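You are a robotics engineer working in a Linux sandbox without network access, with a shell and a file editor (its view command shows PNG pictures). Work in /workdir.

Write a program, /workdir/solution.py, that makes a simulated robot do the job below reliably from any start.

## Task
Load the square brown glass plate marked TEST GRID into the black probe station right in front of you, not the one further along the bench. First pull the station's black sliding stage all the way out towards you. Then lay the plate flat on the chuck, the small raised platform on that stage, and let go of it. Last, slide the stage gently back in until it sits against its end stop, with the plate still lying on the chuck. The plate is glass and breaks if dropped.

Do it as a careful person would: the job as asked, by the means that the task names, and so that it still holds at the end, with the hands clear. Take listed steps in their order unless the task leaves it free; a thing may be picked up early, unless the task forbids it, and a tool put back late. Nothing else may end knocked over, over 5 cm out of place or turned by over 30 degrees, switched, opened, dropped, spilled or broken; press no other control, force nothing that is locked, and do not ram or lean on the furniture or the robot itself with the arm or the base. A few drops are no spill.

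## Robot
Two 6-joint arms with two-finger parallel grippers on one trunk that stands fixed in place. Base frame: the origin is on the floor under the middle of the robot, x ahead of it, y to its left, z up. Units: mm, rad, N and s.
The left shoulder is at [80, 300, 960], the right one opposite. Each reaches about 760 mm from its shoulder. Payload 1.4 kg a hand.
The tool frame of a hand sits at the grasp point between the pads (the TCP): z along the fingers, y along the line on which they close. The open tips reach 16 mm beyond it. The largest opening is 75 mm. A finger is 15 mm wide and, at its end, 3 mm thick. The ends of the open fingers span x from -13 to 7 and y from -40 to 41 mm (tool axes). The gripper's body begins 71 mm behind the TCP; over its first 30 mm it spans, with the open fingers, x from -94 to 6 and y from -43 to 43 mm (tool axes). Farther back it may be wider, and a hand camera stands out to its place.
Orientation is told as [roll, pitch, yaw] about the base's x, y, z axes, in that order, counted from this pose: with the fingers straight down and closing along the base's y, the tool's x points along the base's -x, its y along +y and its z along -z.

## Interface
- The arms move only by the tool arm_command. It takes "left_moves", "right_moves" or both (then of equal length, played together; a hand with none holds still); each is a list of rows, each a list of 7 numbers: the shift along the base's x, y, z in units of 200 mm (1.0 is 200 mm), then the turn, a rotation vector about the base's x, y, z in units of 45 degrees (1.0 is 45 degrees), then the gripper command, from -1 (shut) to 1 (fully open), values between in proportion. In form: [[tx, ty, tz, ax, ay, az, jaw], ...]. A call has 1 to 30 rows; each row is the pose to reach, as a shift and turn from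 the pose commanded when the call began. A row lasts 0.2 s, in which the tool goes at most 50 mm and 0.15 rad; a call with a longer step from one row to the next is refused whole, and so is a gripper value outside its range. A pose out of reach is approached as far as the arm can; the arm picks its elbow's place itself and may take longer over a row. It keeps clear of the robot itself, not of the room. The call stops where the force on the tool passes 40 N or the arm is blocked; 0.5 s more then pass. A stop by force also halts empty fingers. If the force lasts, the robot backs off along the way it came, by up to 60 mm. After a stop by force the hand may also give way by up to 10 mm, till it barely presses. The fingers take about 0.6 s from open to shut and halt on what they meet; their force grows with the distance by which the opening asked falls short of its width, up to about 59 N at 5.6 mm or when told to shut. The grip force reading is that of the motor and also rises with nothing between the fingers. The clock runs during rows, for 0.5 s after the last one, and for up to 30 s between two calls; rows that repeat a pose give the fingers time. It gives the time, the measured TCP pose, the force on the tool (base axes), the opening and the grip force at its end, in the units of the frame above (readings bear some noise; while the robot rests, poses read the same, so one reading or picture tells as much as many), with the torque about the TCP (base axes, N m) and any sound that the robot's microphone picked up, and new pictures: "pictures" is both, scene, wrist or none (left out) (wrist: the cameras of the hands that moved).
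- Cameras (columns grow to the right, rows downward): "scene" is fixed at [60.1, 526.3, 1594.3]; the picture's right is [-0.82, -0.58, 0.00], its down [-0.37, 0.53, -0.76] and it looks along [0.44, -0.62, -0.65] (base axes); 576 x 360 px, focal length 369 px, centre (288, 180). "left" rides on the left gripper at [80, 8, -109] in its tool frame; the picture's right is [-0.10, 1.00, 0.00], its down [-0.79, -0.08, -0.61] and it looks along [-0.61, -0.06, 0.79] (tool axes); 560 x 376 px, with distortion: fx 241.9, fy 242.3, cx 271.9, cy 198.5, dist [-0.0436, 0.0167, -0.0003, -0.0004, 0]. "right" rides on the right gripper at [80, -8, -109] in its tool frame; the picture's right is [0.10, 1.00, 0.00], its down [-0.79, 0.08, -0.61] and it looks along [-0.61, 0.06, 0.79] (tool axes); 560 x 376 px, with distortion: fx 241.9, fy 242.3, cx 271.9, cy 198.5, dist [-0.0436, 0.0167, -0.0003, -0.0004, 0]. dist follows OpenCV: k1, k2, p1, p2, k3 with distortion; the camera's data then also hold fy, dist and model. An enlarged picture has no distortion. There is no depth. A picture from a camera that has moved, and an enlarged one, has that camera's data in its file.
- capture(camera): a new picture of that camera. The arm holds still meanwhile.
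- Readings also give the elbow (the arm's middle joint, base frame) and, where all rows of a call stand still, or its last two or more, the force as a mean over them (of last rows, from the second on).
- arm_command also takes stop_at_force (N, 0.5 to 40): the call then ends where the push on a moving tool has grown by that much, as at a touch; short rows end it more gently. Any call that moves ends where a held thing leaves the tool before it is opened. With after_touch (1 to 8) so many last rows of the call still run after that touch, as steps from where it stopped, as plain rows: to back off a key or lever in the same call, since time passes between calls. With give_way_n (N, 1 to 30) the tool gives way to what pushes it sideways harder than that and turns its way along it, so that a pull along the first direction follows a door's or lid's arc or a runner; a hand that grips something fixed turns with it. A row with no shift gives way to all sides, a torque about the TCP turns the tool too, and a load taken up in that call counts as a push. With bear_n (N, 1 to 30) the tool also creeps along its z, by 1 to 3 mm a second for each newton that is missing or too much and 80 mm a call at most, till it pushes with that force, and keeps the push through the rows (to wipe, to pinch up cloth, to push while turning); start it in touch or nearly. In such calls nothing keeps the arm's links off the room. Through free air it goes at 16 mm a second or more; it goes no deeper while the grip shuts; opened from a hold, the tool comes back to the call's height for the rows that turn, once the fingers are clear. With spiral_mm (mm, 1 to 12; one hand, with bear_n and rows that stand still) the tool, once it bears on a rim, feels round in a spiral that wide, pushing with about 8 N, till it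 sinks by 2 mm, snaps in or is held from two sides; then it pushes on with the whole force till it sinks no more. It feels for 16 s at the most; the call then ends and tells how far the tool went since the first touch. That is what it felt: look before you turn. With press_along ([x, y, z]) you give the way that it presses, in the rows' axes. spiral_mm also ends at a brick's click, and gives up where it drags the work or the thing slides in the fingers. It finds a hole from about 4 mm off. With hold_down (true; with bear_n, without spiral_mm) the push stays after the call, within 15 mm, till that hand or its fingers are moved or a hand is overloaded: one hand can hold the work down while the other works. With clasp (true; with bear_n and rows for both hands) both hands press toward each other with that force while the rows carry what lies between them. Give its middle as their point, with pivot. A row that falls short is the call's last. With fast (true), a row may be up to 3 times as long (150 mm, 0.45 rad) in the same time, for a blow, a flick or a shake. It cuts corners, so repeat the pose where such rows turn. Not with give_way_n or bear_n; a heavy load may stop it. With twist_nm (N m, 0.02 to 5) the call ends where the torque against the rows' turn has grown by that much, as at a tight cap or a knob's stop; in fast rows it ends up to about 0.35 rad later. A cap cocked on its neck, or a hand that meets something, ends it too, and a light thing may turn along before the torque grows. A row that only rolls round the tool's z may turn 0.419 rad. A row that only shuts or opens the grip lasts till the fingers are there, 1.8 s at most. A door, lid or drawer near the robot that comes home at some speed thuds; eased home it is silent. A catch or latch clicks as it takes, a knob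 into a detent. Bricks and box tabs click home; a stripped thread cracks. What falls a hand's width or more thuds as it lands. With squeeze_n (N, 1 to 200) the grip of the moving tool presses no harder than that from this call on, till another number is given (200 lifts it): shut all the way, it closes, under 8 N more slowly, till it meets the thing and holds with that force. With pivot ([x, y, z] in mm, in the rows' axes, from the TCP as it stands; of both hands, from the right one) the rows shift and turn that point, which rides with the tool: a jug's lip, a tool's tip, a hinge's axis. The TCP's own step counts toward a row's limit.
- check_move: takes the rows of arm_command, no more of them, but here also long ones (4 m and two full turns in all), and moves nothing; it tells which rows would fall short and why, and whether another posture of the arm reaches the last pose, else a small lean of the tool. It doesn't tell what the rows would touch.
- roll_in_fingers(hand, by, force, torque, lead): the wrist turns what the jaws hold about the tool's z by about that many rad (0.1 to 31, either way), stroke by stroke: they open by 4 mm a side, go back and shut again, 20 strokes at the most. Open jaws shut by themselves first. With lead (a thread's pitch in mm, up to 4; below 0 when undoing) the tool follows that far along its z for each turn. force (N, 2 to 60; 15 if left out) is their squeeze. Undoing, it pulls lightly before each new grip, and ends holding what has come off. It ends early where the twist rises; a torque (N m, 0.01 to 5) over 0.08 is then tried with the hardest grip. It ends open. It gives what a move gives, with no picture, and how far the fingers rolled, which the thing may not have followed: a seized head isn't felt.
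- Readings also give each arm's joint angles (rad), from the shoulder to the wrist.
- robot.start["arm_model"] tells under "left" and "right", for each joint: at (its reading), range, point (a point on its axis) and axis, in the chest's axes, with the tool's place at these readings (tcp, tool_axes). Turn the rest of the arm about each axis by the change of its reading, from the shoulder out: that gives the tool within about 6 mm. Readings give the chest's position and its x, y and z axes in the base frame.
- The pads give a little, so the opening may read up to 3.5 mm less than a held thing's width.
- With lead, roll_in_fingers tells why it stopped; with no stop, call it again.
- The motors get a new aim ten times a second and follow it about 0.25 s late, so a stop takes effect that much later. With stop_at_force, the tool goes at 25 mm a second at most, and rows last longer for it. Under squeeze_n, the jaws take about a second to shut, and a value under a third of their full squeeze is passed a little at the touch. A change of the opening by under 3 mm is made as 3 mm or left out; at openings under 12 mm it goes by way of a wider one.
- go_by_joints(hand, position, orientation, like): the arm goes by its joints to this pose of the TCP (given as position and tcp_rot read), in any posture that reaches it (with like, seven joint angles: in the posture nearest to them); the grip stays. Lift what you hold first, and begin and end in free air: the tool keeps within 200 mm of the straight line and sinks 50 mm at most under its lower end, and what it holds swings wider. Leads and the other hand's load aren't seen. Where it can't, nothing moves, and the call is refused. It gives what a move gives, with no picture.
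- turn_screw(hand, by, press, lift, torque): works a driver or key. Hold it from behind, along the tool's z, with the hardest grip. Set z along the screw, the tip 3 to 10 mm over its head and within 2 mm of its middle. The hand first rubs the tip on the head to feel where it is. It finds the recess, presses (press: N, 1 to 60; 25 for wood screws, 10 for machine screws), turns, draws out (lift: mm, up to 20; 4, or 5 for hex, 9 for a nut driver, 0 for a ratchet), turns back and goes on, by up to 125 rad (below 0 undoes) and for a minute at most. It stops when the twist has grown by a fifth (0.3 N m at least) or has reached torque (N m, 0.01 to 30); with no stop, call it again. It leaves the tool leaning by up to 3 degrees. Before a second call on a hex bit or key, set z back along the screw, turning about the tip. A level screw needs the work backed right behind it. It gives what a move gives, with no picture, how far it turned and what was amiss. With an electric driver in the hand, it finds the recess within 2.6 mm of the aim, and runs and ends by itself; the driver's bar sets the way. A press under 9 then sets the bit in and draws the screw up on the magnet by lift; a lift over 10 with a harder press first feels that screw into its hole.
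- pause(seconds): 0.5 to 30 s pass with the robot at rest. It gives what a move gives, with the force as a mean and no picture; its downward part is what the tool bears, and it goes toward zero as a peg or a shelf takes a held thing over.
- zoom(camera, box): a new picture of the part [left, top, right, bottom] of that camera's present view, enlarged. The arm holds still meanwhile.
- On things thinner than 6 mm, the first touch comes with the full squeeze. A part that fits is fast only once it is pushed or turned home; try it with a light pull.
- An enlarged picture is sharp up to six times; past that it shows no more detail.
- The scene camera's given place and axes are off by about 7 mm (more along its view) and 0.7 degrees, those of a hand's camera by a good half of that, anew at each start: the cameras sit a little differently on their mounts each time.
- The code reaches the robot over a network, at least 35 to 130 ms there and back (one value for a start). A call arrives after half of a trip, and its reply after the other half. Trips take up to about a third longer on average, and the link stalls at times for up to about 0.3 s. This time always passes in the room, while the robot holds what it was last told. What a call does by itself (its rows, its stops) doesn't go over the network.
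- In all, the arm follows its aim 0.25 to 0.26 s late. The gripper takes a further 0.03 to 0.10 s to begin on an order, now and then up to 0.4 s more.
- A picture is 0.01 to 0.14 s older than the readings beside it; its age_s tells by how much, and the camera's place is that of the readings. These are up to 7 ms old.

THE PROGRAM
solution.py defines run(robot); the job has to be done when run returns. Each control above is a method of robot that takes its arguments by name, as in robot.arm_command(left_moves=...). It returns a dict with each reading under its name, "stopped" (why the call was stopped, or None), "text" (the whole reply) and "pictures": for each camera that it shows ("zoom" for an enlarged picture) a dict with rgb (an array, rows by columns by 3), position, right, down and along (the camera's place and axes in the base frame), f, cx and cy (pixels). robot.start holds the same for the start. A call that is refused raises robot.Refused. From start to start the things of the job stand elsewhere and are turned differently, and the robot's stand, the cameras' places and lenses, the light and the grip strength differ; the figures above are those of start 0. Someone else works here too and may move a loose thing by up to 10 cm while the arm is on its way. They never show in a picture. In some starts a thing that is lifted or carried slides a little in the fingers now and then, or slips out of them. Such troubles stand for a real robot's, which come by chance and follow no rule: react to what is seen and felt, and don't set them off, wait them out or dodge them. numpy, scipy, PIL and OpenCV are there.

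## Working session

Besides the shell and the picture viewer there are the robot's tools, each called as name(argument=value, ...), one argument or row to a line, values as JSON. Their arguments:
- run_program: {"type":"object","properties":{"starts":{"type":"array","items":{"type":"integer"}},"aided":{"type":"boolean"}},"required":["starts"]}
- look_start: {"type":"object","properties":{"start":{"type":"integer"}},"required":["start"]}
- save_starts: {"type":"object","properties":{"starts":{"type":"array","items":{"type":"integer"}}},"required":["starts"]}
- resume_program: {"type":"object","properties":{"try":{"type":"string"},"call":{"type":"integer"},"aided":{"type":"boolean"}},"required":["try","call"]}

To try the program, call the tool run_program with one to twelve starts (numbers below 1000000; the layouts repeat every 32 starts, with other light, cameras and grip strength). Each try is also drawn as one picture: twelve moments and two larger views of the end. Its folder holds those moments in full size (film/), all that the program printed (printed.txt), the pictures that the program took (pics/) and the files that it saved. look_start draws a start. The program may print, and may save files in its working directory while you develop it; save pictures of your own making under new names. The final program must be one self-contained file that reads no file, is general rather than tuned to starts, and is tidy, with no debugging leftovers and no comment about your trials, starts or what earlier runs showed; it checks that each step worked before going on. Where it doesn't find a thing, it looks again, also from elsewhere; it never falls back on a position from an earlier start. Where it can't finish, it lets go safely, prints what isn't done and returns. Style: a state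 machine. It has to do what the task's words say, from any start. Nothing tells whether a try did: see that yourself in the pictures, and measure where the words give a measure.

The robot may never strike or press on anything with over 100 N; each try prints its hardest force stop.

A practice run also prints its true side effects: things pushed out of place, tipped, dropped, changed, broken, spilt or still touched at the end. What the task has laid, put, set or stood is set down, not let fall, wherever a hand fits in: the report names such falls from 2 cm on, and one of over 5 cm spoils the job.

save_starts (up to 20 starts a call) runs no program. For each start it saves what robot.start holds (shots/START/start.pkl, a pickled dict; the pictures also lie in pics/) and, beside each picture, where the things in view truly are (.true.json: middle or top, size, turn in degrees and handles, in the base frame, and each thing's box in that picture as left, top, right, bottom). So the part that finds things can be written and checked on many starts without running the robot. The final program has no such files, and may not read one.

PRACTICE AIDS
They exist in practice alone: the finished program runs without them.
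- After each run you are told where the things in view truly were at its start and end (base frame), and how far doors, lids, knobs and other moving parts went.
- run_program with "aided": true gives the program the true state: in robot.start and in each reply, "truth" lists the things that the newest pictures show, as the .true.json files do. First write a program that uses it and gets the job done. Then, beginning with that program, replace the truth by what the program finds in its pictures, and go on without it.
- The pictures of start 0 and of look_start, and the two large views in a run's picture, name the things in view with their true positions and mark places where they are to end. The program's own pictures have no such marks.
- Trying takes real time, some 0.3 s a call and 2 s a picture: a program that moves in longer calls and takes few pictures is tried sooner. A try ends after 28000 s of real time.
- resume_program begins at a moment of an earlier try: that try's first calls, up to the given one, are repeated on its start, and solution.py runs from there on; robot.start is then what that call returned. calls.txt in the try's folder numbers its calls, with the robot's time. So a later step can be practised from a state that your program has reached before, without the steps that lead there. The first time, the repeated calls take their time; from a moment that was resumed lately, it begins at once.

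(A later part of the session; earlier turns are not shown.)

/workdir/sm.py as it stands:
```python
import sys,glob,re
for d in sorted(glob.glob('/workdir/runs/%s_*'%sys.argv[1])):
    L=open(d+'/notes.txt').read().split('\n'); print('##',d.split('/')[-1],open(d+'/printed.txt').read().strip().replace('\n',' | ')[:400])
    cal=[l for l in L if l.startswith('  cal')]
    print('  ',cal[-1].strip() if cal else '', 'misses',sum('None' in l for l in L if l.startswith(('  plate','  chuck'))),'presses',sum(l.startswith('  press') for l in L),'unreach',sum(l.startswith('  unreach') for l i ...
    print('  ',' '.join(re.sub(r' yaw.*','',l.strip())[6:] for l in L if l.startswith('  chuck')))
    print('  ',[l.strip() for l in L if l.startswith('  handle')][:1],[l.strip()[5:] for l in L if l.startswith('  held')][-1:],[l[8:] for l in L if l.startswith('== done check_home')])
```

run_program(
  starts=[60,64,65,66,67,68],
)

```text
start 60: the program ran to its end; ended at 212 s after 163 calls; force stops 0; side effects: none; picture: runs/030_start60/film.png
truly, at the start (base frame, mm): probe station 2 stage middle [759.0, 40.0, 1009.0], slid to 0.0 (shut 0.0, open 190.0); photomask middle [540.0, -327.0, 901.0], turned 139.0 degrees; probe station 2 chuck top [760.0, 40.0, 1105.0], turned -90.0 degrees; breakdown tester lead middle [511.0, 217.0, 918.0]; breakdown tester range knob middle [563.0, 350.0, 947.0], turned to 0.0 degrees (shut 0.0, open 180.0); breakdown tester run button middle [570.0, 398.0, 952.0], slid to -0.0 (shut 0.0, open 4.0); probe station 2 vacuum switch middle [557.0, 165.0, 977.0], turned to -0.0 degrees (shut 0.0, open 50.0); ohmmeter range knob middle [568.0, 350.0, 1047.0], turned to 0.0 degrees (shut 0.0, open 180.0); ohmmeter run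 button middle [575.0, 398.0, 1052.0], slid to -0.0 (shut 0.0, open 4.0); probe station 2 ring light switch middle [557.0, -87.0, 977.0], turned to -0.0 degrees (shut 0.0, open 50.0); ohmmeter power switch middle [567.0, 542.0, 1044.0], turned to -0.0 degrees (shut 0.0, open 50.0); breakdown tester middle [710.0, 410.0, 950.0], turned -90.0 degrees; ohmmeter middle [715.0, 410.0, 1050.0], turned -90.0 degrees; lab stool middle [570.0, -130.0, 333.0], turned -110.0 degrees
truly, at the end (base frame, mm): probe station 2 stage middle [759.0, 40.0, 1009.0], slid to -0.0 (shut 0.0, open 190.0); photomask middle [758.0, 39.0, 1106.0], turned 99.0 degrees; probe station 2 chuck top [760.0, 40.0, 1105.0], turned -90.0 degrees; ohmmeter lead middle [528.0, 248.0, 981.0]; probe station 2 vacuum switch middle [557.0, 165.0, 977.0], turned to -0.0 degrees (shut 0.0, open 50.0); breakdown tester lead middle [511.0, 217.0, 918.0]; ohmmeter range knob middle [568.0, 350.0, 1047.0], turned to 0.0 degrees (shut 0.0, open 180.0); ohmmeter run button middle [575.0, 398.0, 1052.0], slid to -0.0 (shut 0.0, open 4.0); breakdown tester range knob middle [563.0, 350.0, 947.0], turned to 0.0 degrees (shut 0.0, open 180.0); breakdown tester run button middle [570.0, 398.0, 952.0], slid to -0.0 (shut 0.0, open 4.0); computer mouse middle [570.0, -740.0, 919.0], turned -10.0 degrees; probe station 2 ring light switch middle [557.0, -87.0, 977.0], turned to -0.0 degrees (shut 0.0, open 50.0); capacitance meter power switch middle [562.0, -833.0, 944.0], turned to -0.0 degrees (shut 0.0, open 50.0); computer monitor middle [770.0, -465.0, 1133.0], turned -90.0 degrees; ohmmeter power switch middle [567.0, 542.0, 1044.0], turned to -0.0 degrees (shut 0.0, open 50.0); ohmmeter middle [715.0, 410.0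, 1050.0], turned -90.0 degrees
truly, parts that move: probe station 2 stage slides from 0 (shut) to 190 (open) mm: 0 at the start, 0 to 190 on the way, -0 at the end; breakdown tester range knob turns from 0 (shut) to 180 (open) degrees: 0 at the start, 0 to 0 on the way, 0 at the end; breakdown tester run button slides from 0 (shut) to 4 (open) mm: -0 at the start, -0 to -0 on the way, -0 at the end; probe station 2 vacuum switch turns from 0 (shut) to 50 (open) degrees: -0 at the start, -0 to -0 on the way, -0 at the end; ohmmeter range knob turns from 0 (shut) to 180 (open) degrees: 0 at the start, 0 to 0 on the way, 0 at the end; ohmmeter run button slides from 0 (shut) to 4 (open) mm: -0 at the start, -0 to -0 on the way, -0 at the end; probe station 2 ring light switch turns from 0 (shut) to 50 (open) degrees: -0 at the start, -0 to -0 on the way, -0 at the end; ohmmeter power switch turns from 0 (shut) to 50 (open) degrees: -0 at the start, -0 to -0 on the way, -0 at the end
Done.

start 64: the program ran to its end; ended at 207 s after 152 calls; force stops 0; side effects: none; picture: runs/030_start64/film.png
truly, at the start (base frame, mm): probe station 2 stage middle [759.0, 40.0, 1009.0], slid to 0.0 (shut 0.0, open 190.0); photomask middle [523.0, -277.0, 901.0], turned 50.0 degrees; probe station 2 chuck top [760.0, 40.0, 1105.0], turned -90.0 degrees; breakdown tester lead middle [511.0, 217.0, 918.0]; ohmmeter lead middle [528.0, 248.0, 981.0]; breakdown tester range knob middle [563.0, 350.0, 947.0], turned to 0.0 degrees (shut 0.0, open 180.0); breakdown tester run button middle [570.0, 398.0, 952.0], slid to -0.0 (shut 0.0, open 4.0); probe station 2 vacuum switch middle [557.0, 165.0, 977.0], turned to -0.0 degrees (shut 0.0, open 50.0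); ohmmeter range knob middle [568.0, 350.0, 1047.0], turned to 0.0 degrees (shut 0.0, open 180.0); ohmmeter run button middle [575.0, 398.0, 1052.0], slid to -0.0 (shut 0.0, open 4.0); probe station 2 ring light switch middle [557.0, -87.0, 977.0], turned to -0.0 degrees (shut 0.0, open 50.0); breakdown tester power switch middle [562.0, 542.0, 944.0], turned to -0.0 degrees (shut 0.0, open 50.0); ohmmeter power switch middle [567.0, 542.0, 1044.0], turned to -0.0 degrees (shut 0.0, open 50.0); breakdown tester middle [710.0, 410.0, 950.0], turned -90.0 degrees; ohmmeter middle [715.0, 410.0, 1050.0], turned -90.0 degrees; lab stool middle [570.0, -130.0, 333.0], turned -110.0 degrees
truly, at the end (base frame, mm): probe station 2 stage middle [759.0, 40.0, 1009.0], slid to -0.0 (shut 0.0, open 190.0); photomask middle [759.0, 39.0, 1106.0], turned 5.0 degrees; probe station 2 chuck top [760.0, 40.0, 1105.0], turned -90.0 degrees; ohmmeter lead middle [528.0, 248.0, 981.0]; probe station 2 vacuum switch middle [557.0, 165.0, 977.0], turned to -0.0 degrees (shut 0.0, open 50.0); breakdown tester lead middle [511.0, 217.0, 918.0]; ohmmeter range knob middle [568.0, 350.0, 1047.0], turned to 0.0 degrees (shut 0.0, open 180.0); ohmmeter run button middle [575.0, 398.0, 1052.0], slid to -0.0 (shut 0.0, open 4.0); breakdown tester range knob middle [563.0, 350.0, 947.0], turned to 0.0 degrees (shut 0.0, open 180.0); breakdown tester run button middle [570.0, 398.0, 952.0], slid to -0.0 (shut 0.0, open 4.0); computer mouse middle [570.0, -740.0, 919.0], turned -10.0 degrees; probe station 2 ring light switch middle [557.0, -87.0, 977.0], turned to -0.0 degrees (shut 0.0, open 50.0); source meter power switch middle [567.0, -833.0, 1056.0], turned to 50.0 degrees (shut 0.0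, open 50.0); capacitance meter power switch middle [562.0, -833.0, 944.0], turned to -0.0 degrees (shut 0.0, open 50.0); computer monitor middle [770.0, -465.0, 1133.0], turned -90.0 degrees; ohmmeter power switch middle [567.0, 542.0, 1044.0], turned to -0.0 degrees (shut 0.0, open 50.0)
truly, parts that move: probe station 2 stage slides from 0 (shut) to 190 (open) mm: 0 at the start, 0 to 190 on the way, -0 at the end; breakdown tester range knob turns from 0 (shut) to 180 (open) degrees: 0 at the start, 0 to 0 on the way, 0 at the end; breakdown tester run button slides from 0 (shut) to 4 (open) mm: -0 at the start, -0 to -0 on the way, -0 at the end; probe station 2 vacuum switch turns from 0 (shut) to 50 (open) degrees: -0 at the start, -0 to -0 on the way, -0 at the end; ohmmeter range knob turns from 0 (shut) to 180 (open) degrees: 0 at the start, 0 to 0 on the way, 0 at the end; ohmmeter run button slides from 0 (shut) to 4 (open) mm: -0 at the start, -0 to -0 on the way, -0 at the end; probe station 2 ring light switch turns from 0 (shut) to 50 (open) degrees: -0 at the start, -0 to -0 on the way, -0 at the end; breakdown tester power switch turns from 0 (shut) to 50 (open) degrees: -0 at the start, -0 to -0 on the way, -0 at the end
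Done.

start 65: the program ran to its end; ended at 186 s after 141 calls; force stops 0; side effects: none; picture: runs/030_start65/film.png
truly, at the start (base frame, mm): probe station 2 stage middle [809.0, 40.0, 1009.0], slid to 0.0 (shut 0.0, open 190.0); photomask middle [621.0, -271.0, 901.0], turned -92.0 degrees; probe station 2 chuck top [810.0, 40.0, 1105.0], turned -90.0 degrees; breakdown tester lead middle [561.0, 217.0, 918.0]; ohmmeter lead middle [578.0, 248.0, 981.0]; breakdown tester range knob middle [613.0, 350.0, 947.0], turned to 0.0 degrees (shut 0.0, open 180.0); breakdown tester run button middle [620.0, 398.0, 952.0], slid to -0.0 (shut 0.0, open 4.0); probe station 2 vacuum switch middle [607.0, 165.0, 977.0], turned to -0.0 degrees (shut 0.0, open 50.0); ohmmeter range knob middle [618.0, 350.0, 1047.0], turned to 0.0 degrees (shut 0.0, open 180.0); ohmmeter run button middle [625.0, 398.0, 1052.0], slid to -0.0 (shut 0.0, open 4.0); probe station 2 ring light switch middle [607.0, -87.0, 977.0], turned to -0.0 degrees (shut 0.0, open 50.0); breakdown tester middle [760.0, 410.0, 950.0], turned -90.0 degrees; ohmmeter middle [765.0, 410.0, 1050.0], turned -90.0 degrees; lab stool middle [620.0, -130.0, 333.0], turned -110.0 degrees
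truly, at the end (base frame, mm): probe station 2 stage middle [809.0, 40.0, 1009.0], slid to -0.0 (shut 0.0, open 190.0); photomask middle [806.0, 42.0, 1106.0], turned -85.0 degrees; probe station 2 chuck top [810.0, 40.0, 1105.0], turned -90.0 degrees; ohmmeter lead middle [578.0, 248.0, 981.0]; breakdown tester lead middle [561.0, 217.0, 918.0]; probe station 2 vacuum switch middle [607.0, 165.0, 977.0], turned to -0.0 degrees (shut 0.0, open 50.0); ohmmeter range knob middle [618.0, 350.0, 1047.0], turned to 0.0 degrees (shut 0.0, open 180.0); ohmmeter run button middle [625.0, 398.0, 1052.0], slid to -0.0 (shut 0.0, open 4.0); breakdown tester range knob middle [613.0, 350.0, 947.0], turned to 0.0 degrees (shut 0.0, open 180.0); breakdown tester run button middle [620.0, 398.0, 952.0], slid to -0.0 (shut 0.0, open 4.0); computer mouse middle [620.0, -740.0, 919.0], turned -10.0 degrees; probe station 2 ring light switch middle [607.0, -87.0, 977.0], turned to -0.0 degrees (shut 0.0, open 50.0); capacitance meter power switch middle [612.0, -833.0, 944.0], turned to -0.0 degrees (shut 0.0, open 50.0)
truly, parts that move: probe station 2 stage slides from 0 (shut) to 190 (open) mm: 0 at the start, 0 to 190 on the way, -0 at the end; breakdown tester range knob turns from 0 (shut) to 180 (open) degrees: 0 at the start, 0 to 0 on the way, 0 at the end; breakdown tester run button slides from 0 (shut) to 4 (open) mm: -0 at the start, -0 to -0 on the way, -0 at the end; probe station 2 vacuum switch turns from 0 (shut) to 50 (open) degrees: -0 at the start, -0 to -0 on the way, -0 at the end; ohmmeter range knob turns from 0 (shut) to 180 (open) degrees: 0 at the start, 0 to 0 on the way, 0 at the end; ohmmeter run button slides from 0 (shut) to 4 (open) mm: -0 at the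 start, -0 to -0 on the way, -0 at the end; probe station 2 ring light switch turns from 0 (shut) to 50 (open) degrees: -0 at the start, -0 to -0 on the way, -0 at the end; source meter power switch turns from 0 (shut) to 50 (open) degrees: 50 at the start, 50 to 50 on the way, 50 at the end
Done.

start 66: the program ran to its end; ended at 204 s after 160 calls; force stops 0; side effects: none; picture: runs/030_start66/film.png
truly, at the start (base frame, mm): probe station 2 stage middle [809.0, 90.0, 1009.0], slid to 0.0 (shut 0.0, open 190.0); photomask middle [565.0, -248.0, 901.0], turned 146.0 degrees; probe station 2 chuck top [810.0, 90.0, 1105.0], turned -90.0 degrees; breakdown tester lead middle [561.0, 267.0, 918.0]; ohmmeter lead middle [578.0, 298.0, 981.0]; probe station 2 vacuum switch middle [607.0, 215.0, 977.0], turned to -0.0 degrees (shut 0.0, open 50.0); breakdown tester range knob middle [613.0, 400.0, 947.0], turned to 0.0 degrees (shut 0.0, open 180.0); breakdown tester run button middle [620.0, 448.0, 952.0], slid to -0.0 (shut 0.0, open 4.0); ohmmeter range knob middle [618.0, 400.0, 1047.0], turned to 0.0 degrees (shut 0.0, open 180.0); ohmmeter run button middle [625.0, 448.0, 1052.0], slid to -0.0 (shut 0.0, open 4.0); probe station 2 ring light switch middle [607.0, -37.0, 977.0], turned to -0.0 degrees (shut 0.0, open 50.0); breakdown tester middle [760.0, 460.0, 950.0], turned -90.0 degrees; ohmmeter middle [765.0, 460.0, 1050.0], turned -90.0 degrees
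truly, at the end (base frame, mm): probe station 2 stage middle [809.0, 90.0, 1009.0], slid to -0.0 (shut 0.0, open 190.0); photomask middle [810.0, 89.0, 1106.0], turned 95.0 degrees; probe station 2 chuck top [810.0, 90.0, 1105.0], turned -90.0 degrees; ohmmeter lead middle [578.0, 298.0, 981.0]; probe station 2 vacuum switch middle [607.0, 215.0, 977.0], turned to -0.0 degrees (shut 0.0, open 50.0); breakdown tester lead middle [561.0, 267.0, 918.0]; ohmmeter range knob middle [618.0, 400.0, 1047.0], turned to 0.0 degrees (shut 0.0, open 180.0); computer mouse middle [620.0, -690.0, 919.0], turned -10.0 degrees; breakdown tester range knob middle [613.0, 400.0, 947.0], turned to 0.0 degrees (shut 0.0, open 180.0); ohmmeter run button middle [625.0, 448.0, 1052.0], slid to -0.0 (shut 0.0, open 4.0); probe station 2 ring light switch middle [607.0, -37.0, 977.0], turned to -0.0 degrees (shut 0.0, open 50.0); capacitance meter power switch middle [612.0, -783.0, 944.0], turned to -0.0 degrees (shut 0.0, open 50.0); breakdown tester run button middle [620.0, 448.0, 952.0], slid to -0.0 (shut 0.0, open 4.0)
truly, parts that move: probe station 2 stage slides from 0 (shut) to 190 (open) mm: 0 at the start, 0 to 190 on the way, -0 at the end; probe station 2 vacuum switch turns from 0 (shut) to 50 (open) degrees: -0 at the start, -0 to -0 on the way, -0 at the end; breakdown tester range knob turns from 0 (shut) to 180 (open) degrees: 0 at the start, 0 to 0 on the way, 0 at the end; breakdown tester run button slides from 0 (shut) to 4 (open) mm: -0 at the start, -0 to -0 on the way, -0 at the end; ohmmeter range knob turns from 0 (shut) to 180 (open) degrees: 0 at the start, 0 to 0 on the way, 0 at the end; ohmmeter run button slides from 0 (shut) to 4 (open) mm: -0 at the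 start, -0 to -0 on the way, -0 at the end; probe station 2 ring light switch turns from 0 (shut) to 50 (open) degrees: -0 at the start, -0 to -0 on the way, -0 at the end; probe station 2 probe lift lever turns from 0 (shut) to 36 (open) degrees: 36 at the start, 36 to 36 on the way, 36 at the end
Done.

start 67: the program ran to its end; ended at 211 s after 167 calls; force stops 0; side effects: none; picture: runs/030_start67/film.png
truly, at the start (base frame, mm): probe station 2 stage middle [759.0, 40.0, 1009.0], slid to 0.0 (shut 0.0, open 190.0); photomask middle [553.0, -347.0, 901.0], turned -76.0 degrees; probe station 2 chuck top [760.0, 40.0, 1105.0], turned -90.0 degrees; breakdown tester lead middle [511.0, 217.0, 918.0]; breakdown tester range knob middle [563.0, 350.0, 947.0], turned to 0.0 degrees (shut 0.0, open 180.0); breakdown tester run button middle [570.0, 398.0, 952.0], slid to -0.0 (shut 0.0, open 4.0); probe station 2 vacuum switch middle [557.0, 165.0, 977.0], turned to -0.0 degrees (shut 0.0, open 50.0); ohmmeter range knob middle [568.0, 350.0, 1047.0], turned to 0.0 degrees (shut 0.0, open 180.0); ohmmeter run button middle [575.0, 398.0, 1052.0], slid to -0.0 (shut 0.0, open 4.0); probe station 2 ring light switch middle [557.0, -87.0, 977.0], turned to -0.0 degrees (shut 0.0, open 50.0); breakdown tester power switch middle [562.0, 542.0, 944.0], turned to -0.0 degrees (shut 0.0, open 50.0); ohmmeter power switch middle [567.0, 542.0, 1044.0], turned to -0.0 degrees (shut 0.0, open 50.0); breakdown tester middle [710.0, 410.0, 950.0], turned -90.0 degrees; ohmmeter middle [715.0, 410.0, 1050.0], turned -90.0 degrees; lab stool middle [570.0, -130.0, 333.0], turned -110.0 degrees
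truly, at the end (base frame, mm): probe station 2 stage middle [759.0, 40.0, 1009.0], slid to -0.0 (shut 0.0, open 190.0); photomask middle [759.0, 39.0, 1106.0], turned -84.0 degrees; probe station 2 chuck top [760.0, 40.0, 1105.0], turned -90.0 degrees; ohmmeter lead middle [528.0, 248.0, 981.0]; probe station 2 vacuum switch middle [557.0, 165.0, 977.0], turned to -0.0 degrees (shut 0.0, open 50.0); breakdown tester lead middle [511.0, 217.0, 918.0]; ohmmeter range knob middle [568.0, 350.0, 1047.0], turned to 0.0 degrees (shut 0.0, open 180.0); ohmmeter run button middle [575.0, 398.0, 1052.0], slid to -0.0 (shut 0.0, open 4.0); breakdown tester range knob middle [563.0, 350.0, 947.0], turned to 0.0 degrees (shut 0.0, open 180.0); breakdown tester run button middle [570.0, 398.0, 952.0], slid to -0.0 (shut 0.0, open 4.0); computer mouse middle [570.0, -740.0, 919.0], turned -10.0 degrees; source meter power switch middle [567.0, -833.0, 1056.0], turned to 50.0 degrees (shut 0.0, open 50.0); probe station 2 ring light switch middle [557.0, -87.0, 977.0], turned to -0.0 degrees (shut 0.0, open 50.0); computer monitor middle [770.0, -465.0, 1133.0], turned -90.0 degrees; capacitance meter power switch middle [562.0, -833.0, 944.0], turned to -0.0 degrees (shut 0.0, open 50.0); ohmmeter power switch middle [567.0, 542.0, 1044.0], turned to -0.0 degrees (shut 0.0, open 50.0)
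truly, parts that move: probe station 2 stage slides from 0 (shut) to 190 (open) mm: 0 at the start, 0 to 190 on the way, -0 at the end; breakdown tester range knob turns from 0 (shut) to 180 (open) degrees: 0 at the start, 0 to 0 on the way, 0 at the end; breakdown tester run button slides from 0 (shut) to 4 (open) mm: -0 at the start, -0 to -0 on the way, -0 at the end; probe station 2 vacuum switch turns from 0 (shut) to 50 (open) degrees: -0 at the start, -0 to -0 on the way, -0 at the end; ohmmeter range knob turns from 0 (shut) to 180 (open) degrees: 0 at the start, 0 to 0 on the way, 0 at the end; ohmmeter run button slides from 0 (shut) to 4 (open) mm: -0 at the start, -0 to -0 on the way, -0 at the end; probe station 2 ring light switch turns from 0 (shut) to 50 (open) degrees: -0 at the start, -0 to -0 on the way, -0 at the end; breakdown tester power switch turns from 0 (shut) to 50 (open) degrees: -0 at the start, -0 to -0 on the way, -0 at the end
slide_plate: the plate is no longer where it was
Done.

start 68: the program ran to its end; ended at 221 s after 178 calls; force stops 0; side effects: none; picture: runs/030_start68/film.png
truly, at the start (base frame, mm): probe station 2 stage middle [809.0, 40.0, 1009.0], slid to 0.0 (shut 0.0, open 190.0); photomask middle [625.0, -313.0, 901.0], turned 57.0 degrees; probe station 2 chuck top [810.0, 40.0, 1105.0], turned -90.0 degrees; breakdown tester lead middle [561.0, 217.0, 918.0]; ohmmeter lead middle [578.0, 248.0, 981.0]; breakdown tester range knob middle [613.0, 350.0, 947.0], turned to 0.0 degrees (shut 0.0, open 180.0); breakdown tester run button middle [620.0, 398.0, 952.0], slid to -0.0 (shut 0.0, open 4.0); ohmmeter range knob middle [618.0, 350.0, 1047.0], turned to 0.0 degrees (shut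 0.0, open 180.0); ohmmeter run button middle [625.0, 398.0, 1052.0], slid to -0.0 (shut 0.0, open 4.0); probe station 2 ring light switch middle [607.0, -87.0, 977.0], turned to -0.0 degrees (shut 0.0, open 50.0); breakdown tester power switch middle [612.0, 542.0, 944.0], turned to -0.0 degrees (shut 0.0, open 50.0); ohmmeter power switch middle [617.0, 542.0, 1044.0], turned to -0.0 degrees (shut 0.0, open 50.0); breakdown tester middle [760.0, 410.0, 950.0], turned -90.0 degrees; ohmmeter middle [765.0, 410.0, 1050.0], turned -90.0 degrees
truly, at the end (base frame, mm): probe station 2 stage middle [809.0, 40.0, 1009.0], slid to -0.0 (shut 0.0, open 190.0); photomask middle [809.0, 38.0, 1106.0], turned 5.0 degrees; probe station 2 chuck top [810.0, 40.0, 1105.0], turned -90.0 degrees; ohmmeter lead middle [578.0, 248.0, 981.0]; breakdown tester lead middle [561.0, 217.0, 918.0]; probe station 2 vacuum switch middle [607.0, 165.0, 977.0], turned to -0.0 degrees (shut 0.0, open 50.0); ohmmeter range knob middle [618.0, 350.0, 1047.0], turned to 0.0 degrees (shut 0.0, open 180.0); ohmmeter run button middle [625.0, 398.0, 1052.0], slid to -0.0 (shut 0.0, open 4.0); breakdown tester range knob middle [613.0, 350.0, 947.0], turned to 0.0 degrees (shut 0.0, open 180.0); breakdown tester run button middle [620.0, 398.0, 952.0], slid to -0.0 (shut 0.0, open 4.0); computer mouse middle [620.0, -740.0, 919.0], turned -10.0 degrees; probe station 2 ring light switch middle [607.0, -87.0, 977.0], turned to -0.0 degrees (shut 0.0, open 50.0); capacitance meter power switch middle [612.0, -833.0, 944.0], turned to -0.0 degrees (shut 0.0, open 50.0)
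truly, parts that move: probe station 2 stage slides from 0 (shut) to 190 (open) mm: 0 at the start, 0 to 190 on the way, -0 at the end; breakdown tester range knob turns from 0 (shut) to 180 (open) degrees: 0 at the start, 0 to 0 on the way, 0 at the end; breakdown tester run button slides from 0 (shut) to 4 (open) mm: -0 at the start, -0 to -0 on the way, -0 at the end; ohmmeter range knob turns from 0 (shut) to 180 (open) degrees: 0 at the start, 0 to 0 on the way, 0 at the end; ohmmeter run button slides from 0 (shut) to 4 (open) mm: -0 at the start, -0 to -0 on the way, -0 at the end; probe station 2 ring light switch turns from 0 (shut) to 50 (open) degrees: -0 at the start, -0 to -0 on the way, -0 at the end; breakdown tester power switch turns from 0 (shut) to 50 (open) degrees: -0 at the start, -0 to -0 on the way, -0 at the end; ohmmeter power switch turns from 0 (shut) to 50 (open) degrees: -0 at the start, -0 to -0 on the way, -0 at the end
slide_plate: the plate is no longer where it was
Done.
```

```bash
cd /workdir && python3 sm.py 030; for s in 60 67; do echo "## $s"; sed -n '/done take_plate/,/done check_home/p' runs/030_start$s/notes.txt | cut -c1-150; done | head -130
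```

```text
## 030_start60 Done.
   cal 46 [0, 0, 0, 0, 0, 0, 0, 0, 0, 0] misses 2 presses 2 unreach 0
   left v15 [ 752.    49.6 1099.9] left v16 [ 566.3   49.5 1103.2] right v38 [ 564.6   40.9 1107.6]
   ['handle [648.7  62.  999.4] dip 30'] ['[ 7.4  4.4 79.7] normal [-0.2  0.7]'] ['check_home t212 out -2.8 [-0.3 -0.8  1.6]']
## 030_start64 Done.
   cal 15 [0, 0, 0, 0, 0, 0, 0, 0, 0, 0] misses 0 presses 1 unreach 0
   left v12 [ 754.    39.  1104.5] left v13 [ 566.3   42.3 1106. ] right v29 [ 566.1   37.7 1110. ]
   ['handle [ 650.8   52.4 1004. ] dip 30'] ['[-0.9  3.9 78.6] normal [-0.5  0.4]'] ['check_home t207 out -2.9 [0.6 0.2 1.6]']
## 030_start65 Done.
   cal 73 [0, 0, 0, 0, 0, 0, 0, 0, 0, 0] misses 3 presses 1 unreach 0
   left v16 [ 806.8   52.9 1102.3] left v17 [ 618.    50.4 1103.1] right v33 [ 619.4   41.1 1104.6]
   ['handle [ 703.4   65.  1001.6] dip 27'] ['[ 8.  -0.8 82.6] normal [-0.2  1. ]'] ['check_home t186 out -2.1 [-2.7  3.2  1.4]']
## 030_start66 Done.
   cal 50 [0, 0, 0, 0, 0, 0, 0, 0, 0, 0] misses 0 presses 2 unreach 0
   left v12 [ 821.2   92.7 1099.8] left v13 [ 631.3   91.9 1101.2] right v37 [ 630.    90.4 1105. ]
   ['handle [718.  105.6 999.3] dip 30'] ['[ 6.4  3.4 76.2] normal [-0.4  1.1]'] ['check_home t204 out -0.8 [ 1.5 -0.6  1.8]']
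## 030_start67 slide_plate: the plate is no longer where it was | Done.
   cal 34 [0, 0, 0, 0, 0, 0, 0, 0, 0, 0] misses 1 presses 2 unreach 0
   left v12 [ 760.2   30.2 1101.7] left v13 [ 572.    34.1 1101.8] right v32 [ 569.8   33.6 1106.4]
   ['handle [ 657.2   44.9 1001.2] dip 30'] ['[ 6.7  2.4 74.6] normal [-0.2  0.1]'] ['check_home t211 out -1.5 [ 1.4 -2.   1.7]']
## 030_start68 slide_plate: the plate is no longer where it was | Done.
   cal 31 [0, 0, 0, 0, 0, 0, 0, 0, 0, 0] misses 2 presses 3 unreach 0
   left v12 [ 811.6   41.4 1099.3] left v13 [ 624.4   43.5 1102.1] right v38 [ 625.4   35.1 1108.8]
   ['handle [708.3  54.9 998.4] dip 24'] ['[ 1.5  5.8 83. ] normal [-0.2  0.8]'] ['check_home t220 out -2.6 [ 0.4 -1.4  1.1]']
## 60
== done take_plate t142 out 190.0 [0. 0. 2.]
    . l 3 t143 [ 399.8 -229.8  919. ] lag [ 1.5  0.4 16.5] [-1.8 -0.7  0.1] F [ 0.8 -7.5 -3.5] gap 1.6 57.0 
    . l 2 t144 [ 399.7 -230.9  933.4] lag [ 1.3  0.6 22.1] [-2.9 -0.9  0.1] F [ 0.8 -1.7 -2.8] gap 1.6 56.8 
    . l 30 t151 [ 326.8   95.5 1164. ] lag [-1.3  2.   6.5] [-1.1 -1.1 -0.1] F [ 0.2 -3.   2.5] gap 1.6 57.1 
    . r 21 t156 [ 400.8  -52.3 1330.7] lag [-0.8  2.4 -0.8] [-0.6  0.2  0.7] F [-3.1 -4.  -8. ] gap 75.0 0.0 
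  chuck right v38 [ 564.6   40.9 1107.6] yaw 0.3 tilt [0. 0.] 
    . l 10 t159 [ 504.4   89.9 1158.1] lag [ 0.7 -0.1 17. ] [-1.1 -2.8  0.2] F [-5.9  1.3 -2.5] gap 1.6 56.9 
== done carry_plate t159 out 190.0 [0. 0. 2.]
  plate right v39 [ 568.1   41.3 1158.6] yaw 99.1 tilt [ 3.2 -1.6] 
  held [ 3.4  4.4 79.9] normal [-0.2  0.8]
    . l 2 t160 [ 503.1   89.3 1152.8] lag [-1.2 -0.3  8.3] [-0.8 -2.1 -0. ] F [0.3 1.2 2.3] gap 1.6 56.6 
    . l 1 t161 [ 501.1   89.1 1145. ] lag [-1.3 -0.2  7.5] [-0.8 -1.8  0.1] F [-0.9  1.3  1.2] gap 1.6 57.6 
  plate right v40 [ 566.4   42.5 1151.2] yaw 99.3 tilt [-0.3  0.1] 
  held [ 5.9  4.7 80. ] normal [-0.2  0.7]
    . l 3 t162 [ 499.3   87.4 1119.7] lag [-1.3 -0.3  7.7] [-0.9 -1.7  0.3] F [0.7 0.9 3. ] gap 1.6 57.0 
  plate right v41 [ 565.    41.7 1125.5] yaw 99.2 tilt [-0.1 -0. ] 
  held [ 7.1  4.7 79.8] normal [-0.2  0.7]
    . l 1 t163 [ 497.9   85.9 1111.3] lag [-0.6  0.   7.4] [-0.8 -1.8  0.1] F [1.1 0.3 1.5] gap 1.6 56.5 
  plate right v42 [ 564.1   41.  1116.5] yaw 99.6 tilt [ 0.1 -0.1] 
  held [ 7.4  4.4 79.7] normal [-0.2  0.7]
    . l 1 t164 [ 498.2   86.1 1108.9] lag [-0.9 -0.1  7.8] [-0.8 -1.8  0.1] F [-1.1  0.5  1.3] gap 1.6 56.9 
    . l 1 t165 [ 498.3   86.1 1106.7] lag [-1.  -0.1  8. ] [-0.8 -1.8  0.1] F [1.2 1.  1.8] gap 1.6 57.5 
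    . l 1 t166 [ 498.4   85.8 1105.6] lag [-1.1  0.2  7.1] [-0.9 -1.6  0.2] F [-0.2  0.3  2. ] gap 1.6 57.3 
    . l 1 t167 [ 499.    85.7 1103.9] lag [-1.6  0.3  6.8] [-0.8 -1.5  0.2] F [0.2 0.8 2.4] gap 1.6 57.0 
    . l 1 t168 [ 498.3   86.1 1103.6] lag [-0.9 -0.1  5.2] [-0.7 -1.2  0.2] F [-0.3  0.3  2.7] gap 1.6 57.1 
    . l 1 t169 [ 498.3   86.  1103.4] lag [-0.8 -0.1  3.4] [-0.4 -1.   0.2] F [0.  0.9 1.5] gap 1.6 56.7 
  creep True {'step': 2.0, 'stall': 1.0, 'free': 2.9, 'most': 14.9}
    . l 3 t170 [ 498.    85.9 1105.7] lag [-0.3 -0.1  1.1] [-0.1 -0.5  0.2] F [0.3 0.1 0.6] gap 11.5 0.0 
    . l 3 t171 [ 497.8   86.  1109.1] lag [ 0.1 -0.3 -2.3] [0.2 0.3 0.2] F [-0.7  0.2  1.8] gap 37.5 0.1 
    . l 6 t173 [ 464.8  111.6 1105.6] lag [-1.7  3.   1.2] [-0.2 -0.3 -0.2] F [ 2.7 -2.5 -0.3] gap 37.5 0.1 
    . l 2 t174 [ 411.9  154.6 1104.5] lag [-1.   1.3 -2. ] [0.1 0.5 0. ] F [ 3.6 -2.8  0.5] gap 37.5 0.0 
== done lay_plate t174 out 190.0 [0. 0. 2.]
    . r 1 t175 [ 401.4  -49.2 1328.3] lag [-1.5 -0.8  1.8] [ 0.2 -0.4  0. ] F [3.5 4.2 6.5] gap 75.0 0.1 
  plate right v43 [ 564.3   40.1 1109.2] yaw 99.5 tilt [ 0.3 -1. ] 
    . r 21 t180 [ 330.1 -518.5 1078.5] lag [-0.1 -1.5  1.5] [ 0.5 -0.1 -0.3] F [-2.9  3.5 -3.8] gap 75.0 0.0 
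== done check_laid t180 out 190.0 [-0.3 -0.8  1.6]
  handle [458.7  61.  999.4] dip 30
    . l 7 t182 [ 417.9   73.1 1022.7] lag [ 1.5 -2.7  0.3] [-0.1  0.4  0.4] F [-2.3  6.9 -2.5] gap 44.6 0.1 
    . l 1 t183 [ 419.6   71.9 1021.1] lag [ 1.3 -1.8  1. ] [-0.3  0.2  0.3] F [-1.9  3.4 -0.8] gap 44.6 0.1 
    . l 3 t184 [ 438.6   67.4 1007.7] lag [ 3.2 -2.3  1.9] [-0.3 -0.1 -0.1] F [-3.3  3.6 -0.5] gap 44.6 0.0 
    . l 1 t185 [ 442.2   64.3 1010.4] lag [ 2.9 -1.6  1. ] [-0.2 -0.  -0.3] F [-4.8  5.3 -1.3] gap 44.6 0.0 
    . l 2 t186 [ 459.6   59.9 1001. ] lag [ 2.4 -1.2  0.3] [-0.   0.  -0.2] F [-1.   0.   1.8] gap 44.6 0.0 
    . l 3 t187 [ 460.2   59.6 1002.2] lag [ 1.8 -1.  -0.9] [ 0.   0.3 -0.2] F [-2.7  2.   0. ] gap 9.9 56.9 
    . l 20 t192 [ 633.3   62.1 1000. ] lag [ 6.4 -2.5  1.5] [-0.3 -0.8 -0.6] F [-12.7   6.6  -1.6] gap 9.9 57.8 
    . l 2 t193 [ 637.3   62.2 1000.2] lag [ 5.9 -2.5  1.2] [-0.3 -0.9 -0.7] F [-9.3  5.6  0. ] gap 9.9 57.1 
    . l 2 t194 [ 639.9   62.1 1000.1] lag [ 6.8 -2.4  1.4] [-0.3 -0.9 -0.7] F [-13.3   7.6  -1.1] gap 9.9 56.9 
    . l 2 t195 [ 643.2   62.  1000.2] lag [ 7.  -2.2  1.3] [-0.3 -0.9 -0.7] F [-8.9  4.5  0.1] gap 9.9 56.7 
    . l 2 t196 [ 646.6   62.1 1000.2] lag [ 7.1 -2.3  1.2] [-0.2 -0.9 -0.7] F [-9.2  5.3  0. ] gap 9.9 56.9 
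    . l 2 t197 [ 650.2   62.1 1000.3] lag [ 7.  -2.3  1.2] [-0.2 -0.9 -0.7] F [-9.1  5.1  0.2] gap 9.9 56.6 
    . l 2 t198 [ 650.7   62.2 1000. ] lag [ 9.8 -2.3  1.6] [-0.4 -1.6 -0.7] F [-12.1   5.6  -0.4] gap 9.9 57.6 
    . l 2 t199 [651.   62.3 999.7] lag [13.  -2.4  2. ] [-0.7 -2.3 -0.9] F [-15.8   6.8  -0.1] gap 9.9 57.0 
  creep True {'step': 3.5, 'stall': 4.0, 'free': 10.9, 'most': 28.9}
    . l 1 t200 [ 650.8   62.5 1000.6] lag [ 8.9 -0.1  1.5] [ 0.  -1.4 -0.4] F [-1.5 -0.3 -0.2] gap 9.9 57.2 
    . l 3 t201 [ 654.2   63.2 1003.7] lag [ 5.6 -0.9 -1.8] [ 0.  -0.7 -0.3] F [-6.5  2.3 -1.2] gap 45.0 0.1 
    . l 1 t202 [652.1  61.9 983.3] lag [ 0.6  0.7 16.6] [-0.7 -1.8 -0. ] F [ 4.  -2.1  0.3] gap 45.0 0.1 
    . l 2 t203 [ 646.3   65.9 1014.8] lag [-2.8 -1.   6.5] [-0.2 -0.8  0.1] F [10.8 -5.7  1.2] gap 45.0 0.0 
    . l 2 t204 [ 635.4   66.1 1006.3] lag [-2.3 -1.2  9. ] [-0.4 -0.7 -0. ] F [ 6.8 -3.8  0.3] gap 45.0 0.1 
    . l 2 t205 [ 626.1   67.4 1017. ] lag [-2.6 -0.2  6.9] [-0.6 -0.4  0. ] F [ 4.  -2.6 -1.8] gap 45.0 0.1 
    . l 7 t207 [ 511.3   95.8 1084. ] lag [-3.   1.1  1.2] [0.2 0.4 0.4] F [ 4.8 -2.6  2.4] gap 45.0 0.0 
== done push_stage t207 out -0.7 [-0.3 -0.8  1.6]
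    . l 8 t209 [ 421.5  120.  1326.5] lag [-1.7  0.2  3.4] [ 0.2 -0.4  0.1] F [-1.7  2.8 -7.5] gap 45.0 0.0 
  plate left v44 [ 754.4   47.  1100.3] yaw 99.3 tilt [ 0.5 -0.5] 
    . l 7 t212 [ 340.2  201.4 1130.3] lag [-0.3 -1.3 -0.3] [-0.4 -0.1 -0.2] F [-0.4 -4.2  2.2] gap 45.0 0.1 
== done check_home t212 out -2.8 [-0.3 -0.8  1.6]
## 67
== done take_plate t143 out 190.0 [0. 0. 2.]
    . l 3 t145 [ 409.9 -221.3  921.3] lag [ 0.  -0.8 14.6] [-1.4 -0.7 -0.2] F [ 2.1 -4.8 -5.2] gap 1.8 53.5 
    . l 2 t146 [ 408.2 -223.3  940.5] lag [-0.   0.2 15.4] [-1.6 -0.7 -0.2] F [ 0.8 -2.7 -3.6] gap 1.8 54.1 
    . l 28 t152 [ 333.9   83.3 1166.2] lag [-0.4  0.9  4. ] [-0.6 -0.6 -0.2] F [ 1.1 -3.   1.9] gap 1.8 54.3 
    . r 21 t157 [ 398.3  -54.6 1329.5] lag [1.6 4.6 0.6] [-0.3 -0.2  1. ] F [-2.8 -4.7 -8.4] gap 75.0 0.0 
  chuck right v32 [ 569.8   33.6 1106.4] yaw -0.3 tilt [0. 0.] 
    . l 9 t159 [ 508.7   83.6 1160.5] lag [ 2.4 -1.  14.3] [-0.9 -2.8 -0.1] F [-8.   2.  -3.6] gap 1.8 53.7 
== done carry_plate t159 out 190.0 [0. 0. 2.]
  plate right v33 [ 567.3   37.8 1159. ] yaw -84.9 tilt [ 2.7 -1.3] 
  held [ 3.6  2.1 74.3] normal [-0.2  0.2]
    . l 2 t160 [ 513.7   78.2 1155.6] lag [-0.   0.2  4.7] [-0.2 -1.8 -0.1] F [0.7 0.2 2. ] gap 1.8 54.4 
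    . l 1 t161 [ 512.7   79.6 1144.5] lag [-1.4  0.1  6.2] [-0.1 -1.9 -0.1] F [ 0.8 -0.1  1. ] gap 1.8 54.6 
  plate right v34 [ 573.    34.9 1147.7] yaw -85.0 tilt [0.1 0.2] 
  held [ 5.7  2.9 74.8] normal [-0.2  0.1]
    . l 2 t162 [ 508.4   78.1 1122.1] lag [-0.3  0.2  5.4] [ 0.  -2.2  0. ] F [0.7 1.2 1.1] gap 1.8 53.9 
  plate right v35 [ 568.8   34.3 1124.7] yaw -85.1 tilt [0.3 0.1] 
  held [ 6.7  2.6 74.4] normal [-0.2  0.2]
    . l 1 t163 [ 508.8   76.3 1111. ] lag [0.1 1.2 6.9] [ 0.  -2.5  0.2] F [-0.8 -0.6  2.1] gap 1.8 54.0 
    . l 1 t164 [ 509.2   76.8 1111.9] lag [0.2 1.7 7.6] [ 0.1 -2.4  0.1] F [-1.   1.4  1.1] gap 1.8 53.8 
  plate right v36 [ 570.    33.1 1114.7] yaw -84.8 tilt [-0.1  0.1] 
  held [ 6.7  2.4 74.6] normal [-0.2  0.1]
    . l 1 t165 [ 509.7   77.6 1111.7] lag [-0.3  0.9  5.8] [ 0.1 -2.3  0. ] F [-0.3  0.9  1.6] gap 1.8 53.9 
    . l 1 t166 [ 509.7   78.  1110.1] lag [-0.3  0.6  5.4] [ 0.1 -2.3  0. ] F [-0.3  1.   0.9] gap 1.8 54.4 
    . l 1 t167 [ 509.4   78.1 1108.3] lag [-0.   0.5  5.2] [ 0.1 -2.3  0. ] F [ 0.1 -0.1  1.8] gap 1.8 54.4 
    . l 1 t167 [ 509.5   78.6 1105.4] lag [-0.1 -0.   6.1] [ 0.1 -2.3 -0. ] F [-0.2  0.   2.4] gap 1.8 54.5 
    . l 1 t168 [ 509.3   78.  1104.5] lag [0.  0.6 5. ] [ 0.1 -2.1  0.1] F [0.  0.1 1.6] gap 1.8 54.2 
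    . l 1 t169 [ 509.7   78.8 1104.3] lag [-0.3 -0.2  3.2] [ 0.2 -2.1 -0. ] F [-2.4  0.7  2.7] gap 1.8 53.9 
    . l 1 t170 [ 510.2   78.3 1104.1] lag [-0.8  0.3  1.4] [ 0.4 -1.7 -0. ] F [1.2 0.  1.7] gap 1.8 54.2 
  creep True {'step': 2.0, 'stall': 1.0, 'free': 2.3, 'most': 14.3}
    . l 3 t171 [ 510.5   78.2 1108.3] lag [-1.1  0.4 -2.8] [ 0.6 -0.6  0. ] F [-0.1 -0.7  1.9] gap 11.7 0.0 
    . l 3 t172 [ 510.3   78.  1110.5] lag [-0.9  0.6 -5. ] [0.8 0.1 0.1] F [-0.7  0.8  1.4] gap 37.6 0.1 
    . l 6 t174 [ 479.7  105.8 1109.2] lag [-3.5  1.5 -0.8] [ 0.1 -0.  -0.3] F [ 3.  -2.6 -0.4] gap 37.6 0.1 
    . l 2 t175 [ 429.4  149.  1113.3] lag [-3.   2.1 -7.3] [ 0.6  0.8 -0.1] F [ 3.9 -3.1  0.6] gap 37.6 0.0 
== done lay_plate t175 out 190.0 [0. 0. 2.]
    . r 1 t176 [ 399.6  -50.6 1324.2] lag [0.4 0.5 6. ] [ 0.7 -1.1  0.5] F [1.6 3.3 3.8] gap 75.0 0.1 
  plate right v37 [ 571.2   31.6 1108.1] yaw -84.9 tilt [-0.1 -0.4] 
    . r 21 t181 [ 328.9 -520.  1077.4] lag [ 1.2 -0.   2.7] [ 0.3 -0.1 -0.7] F [-2.9  1.6 -2.7] gap 75.0 0.1 
== done check_laid t181 out 190.0 [ 1.4 -2.   1.7]
  handle [ 467.2   47.9 1001.2] dip 30
    . l 7 t183 [ 427.    61.1 1028.2] lag [ 1.2 -2.9 -3.4] [0.3 0.6 0.1] F [-2.7  5.  -3. ] gap 44.7 0.0 
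    . l 1 t184 [ 427.8   60.6 1024.8] lag [ 1.9 -2.6 -0.9] [0.  0.3 0. ] F [-3.6  4.9 -2.7] gap 44.7 0.0 
    . l 1 t184 [ 430.6   56.8 1025.1] lag [ 0.9 -1.6 -2.1] [ 0.4  0.1 -0.3] F [-2.   3.2 -0.9] gap 44.7 0.1 
    . l 3 t186 [ 449.3   52.  1010.9] lag [ 3.1 -2.3 -0.5] [-0.1 -0.2 -0.6] F [-4.   2.2 -1. ] gap 44.7 0.0 
    . l 2 t186 [ 466.8   47.2 1001.5] lag [ 2.3 -2.  -1.2] [-0.  -0.1 -0.5] F [-6.   4.6 -1. ] gap 44.7 0.1 
    . l 3 t188 [ 468.9   46.5 1004.2] lag [ 0.2 -1.3 -3.9] [ 0.4  0.4 -0.4] F [-4.   3.3  0.3] gap 9.9 54.0 
    . l 20 t193 [ 641.    43.9 1005.1] lag [ 6.1 -1.5 -4.8] [ 0.2 -0.3 -0.8] F [-9.7  4.2 -0.2] gap 9.9 53.7 
    . l 2 t194 [ 643.9   43.9 1004.8] lag [ 6.6 -1.6 -4.6] [ 0.1 -0.3 -0.8] F [-10.7   4.1   0.8] gap 9.9 53.9 
    . l 2 t195 [ 648.2   43.9 1005. ] lag [ 5.8 -1.5 -4.7] [ 0.1 -0.3 -0.9] F [-13.    7.3  -0.4] gap 9.9 53.1 
    . l 2 t196 [ 651.9   43.9 1005.2] lag [ 5.6 -1.6 -4.9] [ 0.1 -0.3 -0.9] F [-8.7  4.6  0.3] gap 9.9 53.9 
    . l 2 t196 [ 655.8   43.7 1005.2] lag [ 5.2 -1.5 -4.8] [ 0.1 -0.3 -0.9] F [-13.    7.5   0. ] gap 9.9 53.7 
    . l 2 t198 [ 658.4   43.9 1005. ] lag [ 6.1 -1.7 -4.8] [ 0.  -0.4 -0.9] F [-13.5   7.9  -0.6] gap 9.9 54.6 
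    . l 2 t198 [ 659.4   43.9 1005.1] lag [ 8.6 -1.7 -4.9] [-0.1 -0.9 -0.9] F [-13.    5.6  -1.1] gap 9.9 54.5 
  creep True {'step': 3.5, 'stall': 4.0, 'free': 11.9, 'most': 29.9}
    . l 2 t199 [ 659.2   44.1 1005.6] lag [ 6.1 -0.3  1.4] [-0.2 -0.9 -0.3] F [-11.8   5.4  -2.7] gap 9.9 54.3 
    . l 3 t201 [ 662.4   43.2 1010.8] lag [ 3.   0.6 -3.8] [ 0.3 -0.1 -0.4] F [-5.5  2.7 -1.4] gap 44.9 0.1 
    . l 1 t202 [658.1  43.6 991.4] lag [ 0.9  1.7 12. ] [-0.2 -1.2 -0.3] F [ 8.2 -4.2  0. ] gap 44.9 0.0 
    . l 2 t202 [ 654.5   45.6 1016.3] lag [-2.6  2.1  5.7] [ 0.4 -0.3 -0.1] F [-1.3  0.3 -0.5] gap 44.9 0.1 
    . l 1 t203 [ 645.2   49.1 1014.9] lag [-3.4  1.   5. ] [ 0.4 -0.  -0.1] F [ 8.9 -4.4  0.9] gap 44.9 0.1 
    . l 2 t204 [ 634.6   51.9 1021.4] lag [-3.8 -0.5  3.8] [ 0.3 -0.1  0. ] F [ 6.  -2.8  1. ] gap 44.9 0.0 
    . l 7 t206 [ 521.2   78.7 1094. ] lag [-3.8  2.7 -3.3] [0.3 0.5 0.1] F [ 7.2 -3.7  1.4] gap 44.9 0.0 
== done push_stage t206 out -0.5 [ 1.4 -2.   1.7]
    . l 8 t208 [ 420.7  118.3 1329.1] lag [-0.8  1.6  1. ] [0.8 0.1 0.4] F [ 0.4 -0.3  0.4] gap 44.9 0.0 
  plate left v38 [ 763.    27.9 1101.2] yaw -85.1 tilt [ 0.3 -0.4] 
    . l 7 t211 [ 341.5  198.6 1133.3] lag [-1.5  1.4 -3.3] [ 0.1  0.6 -0. ] F [ 0.2 -2.6  2.5] gap 44.9 0.1 
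```

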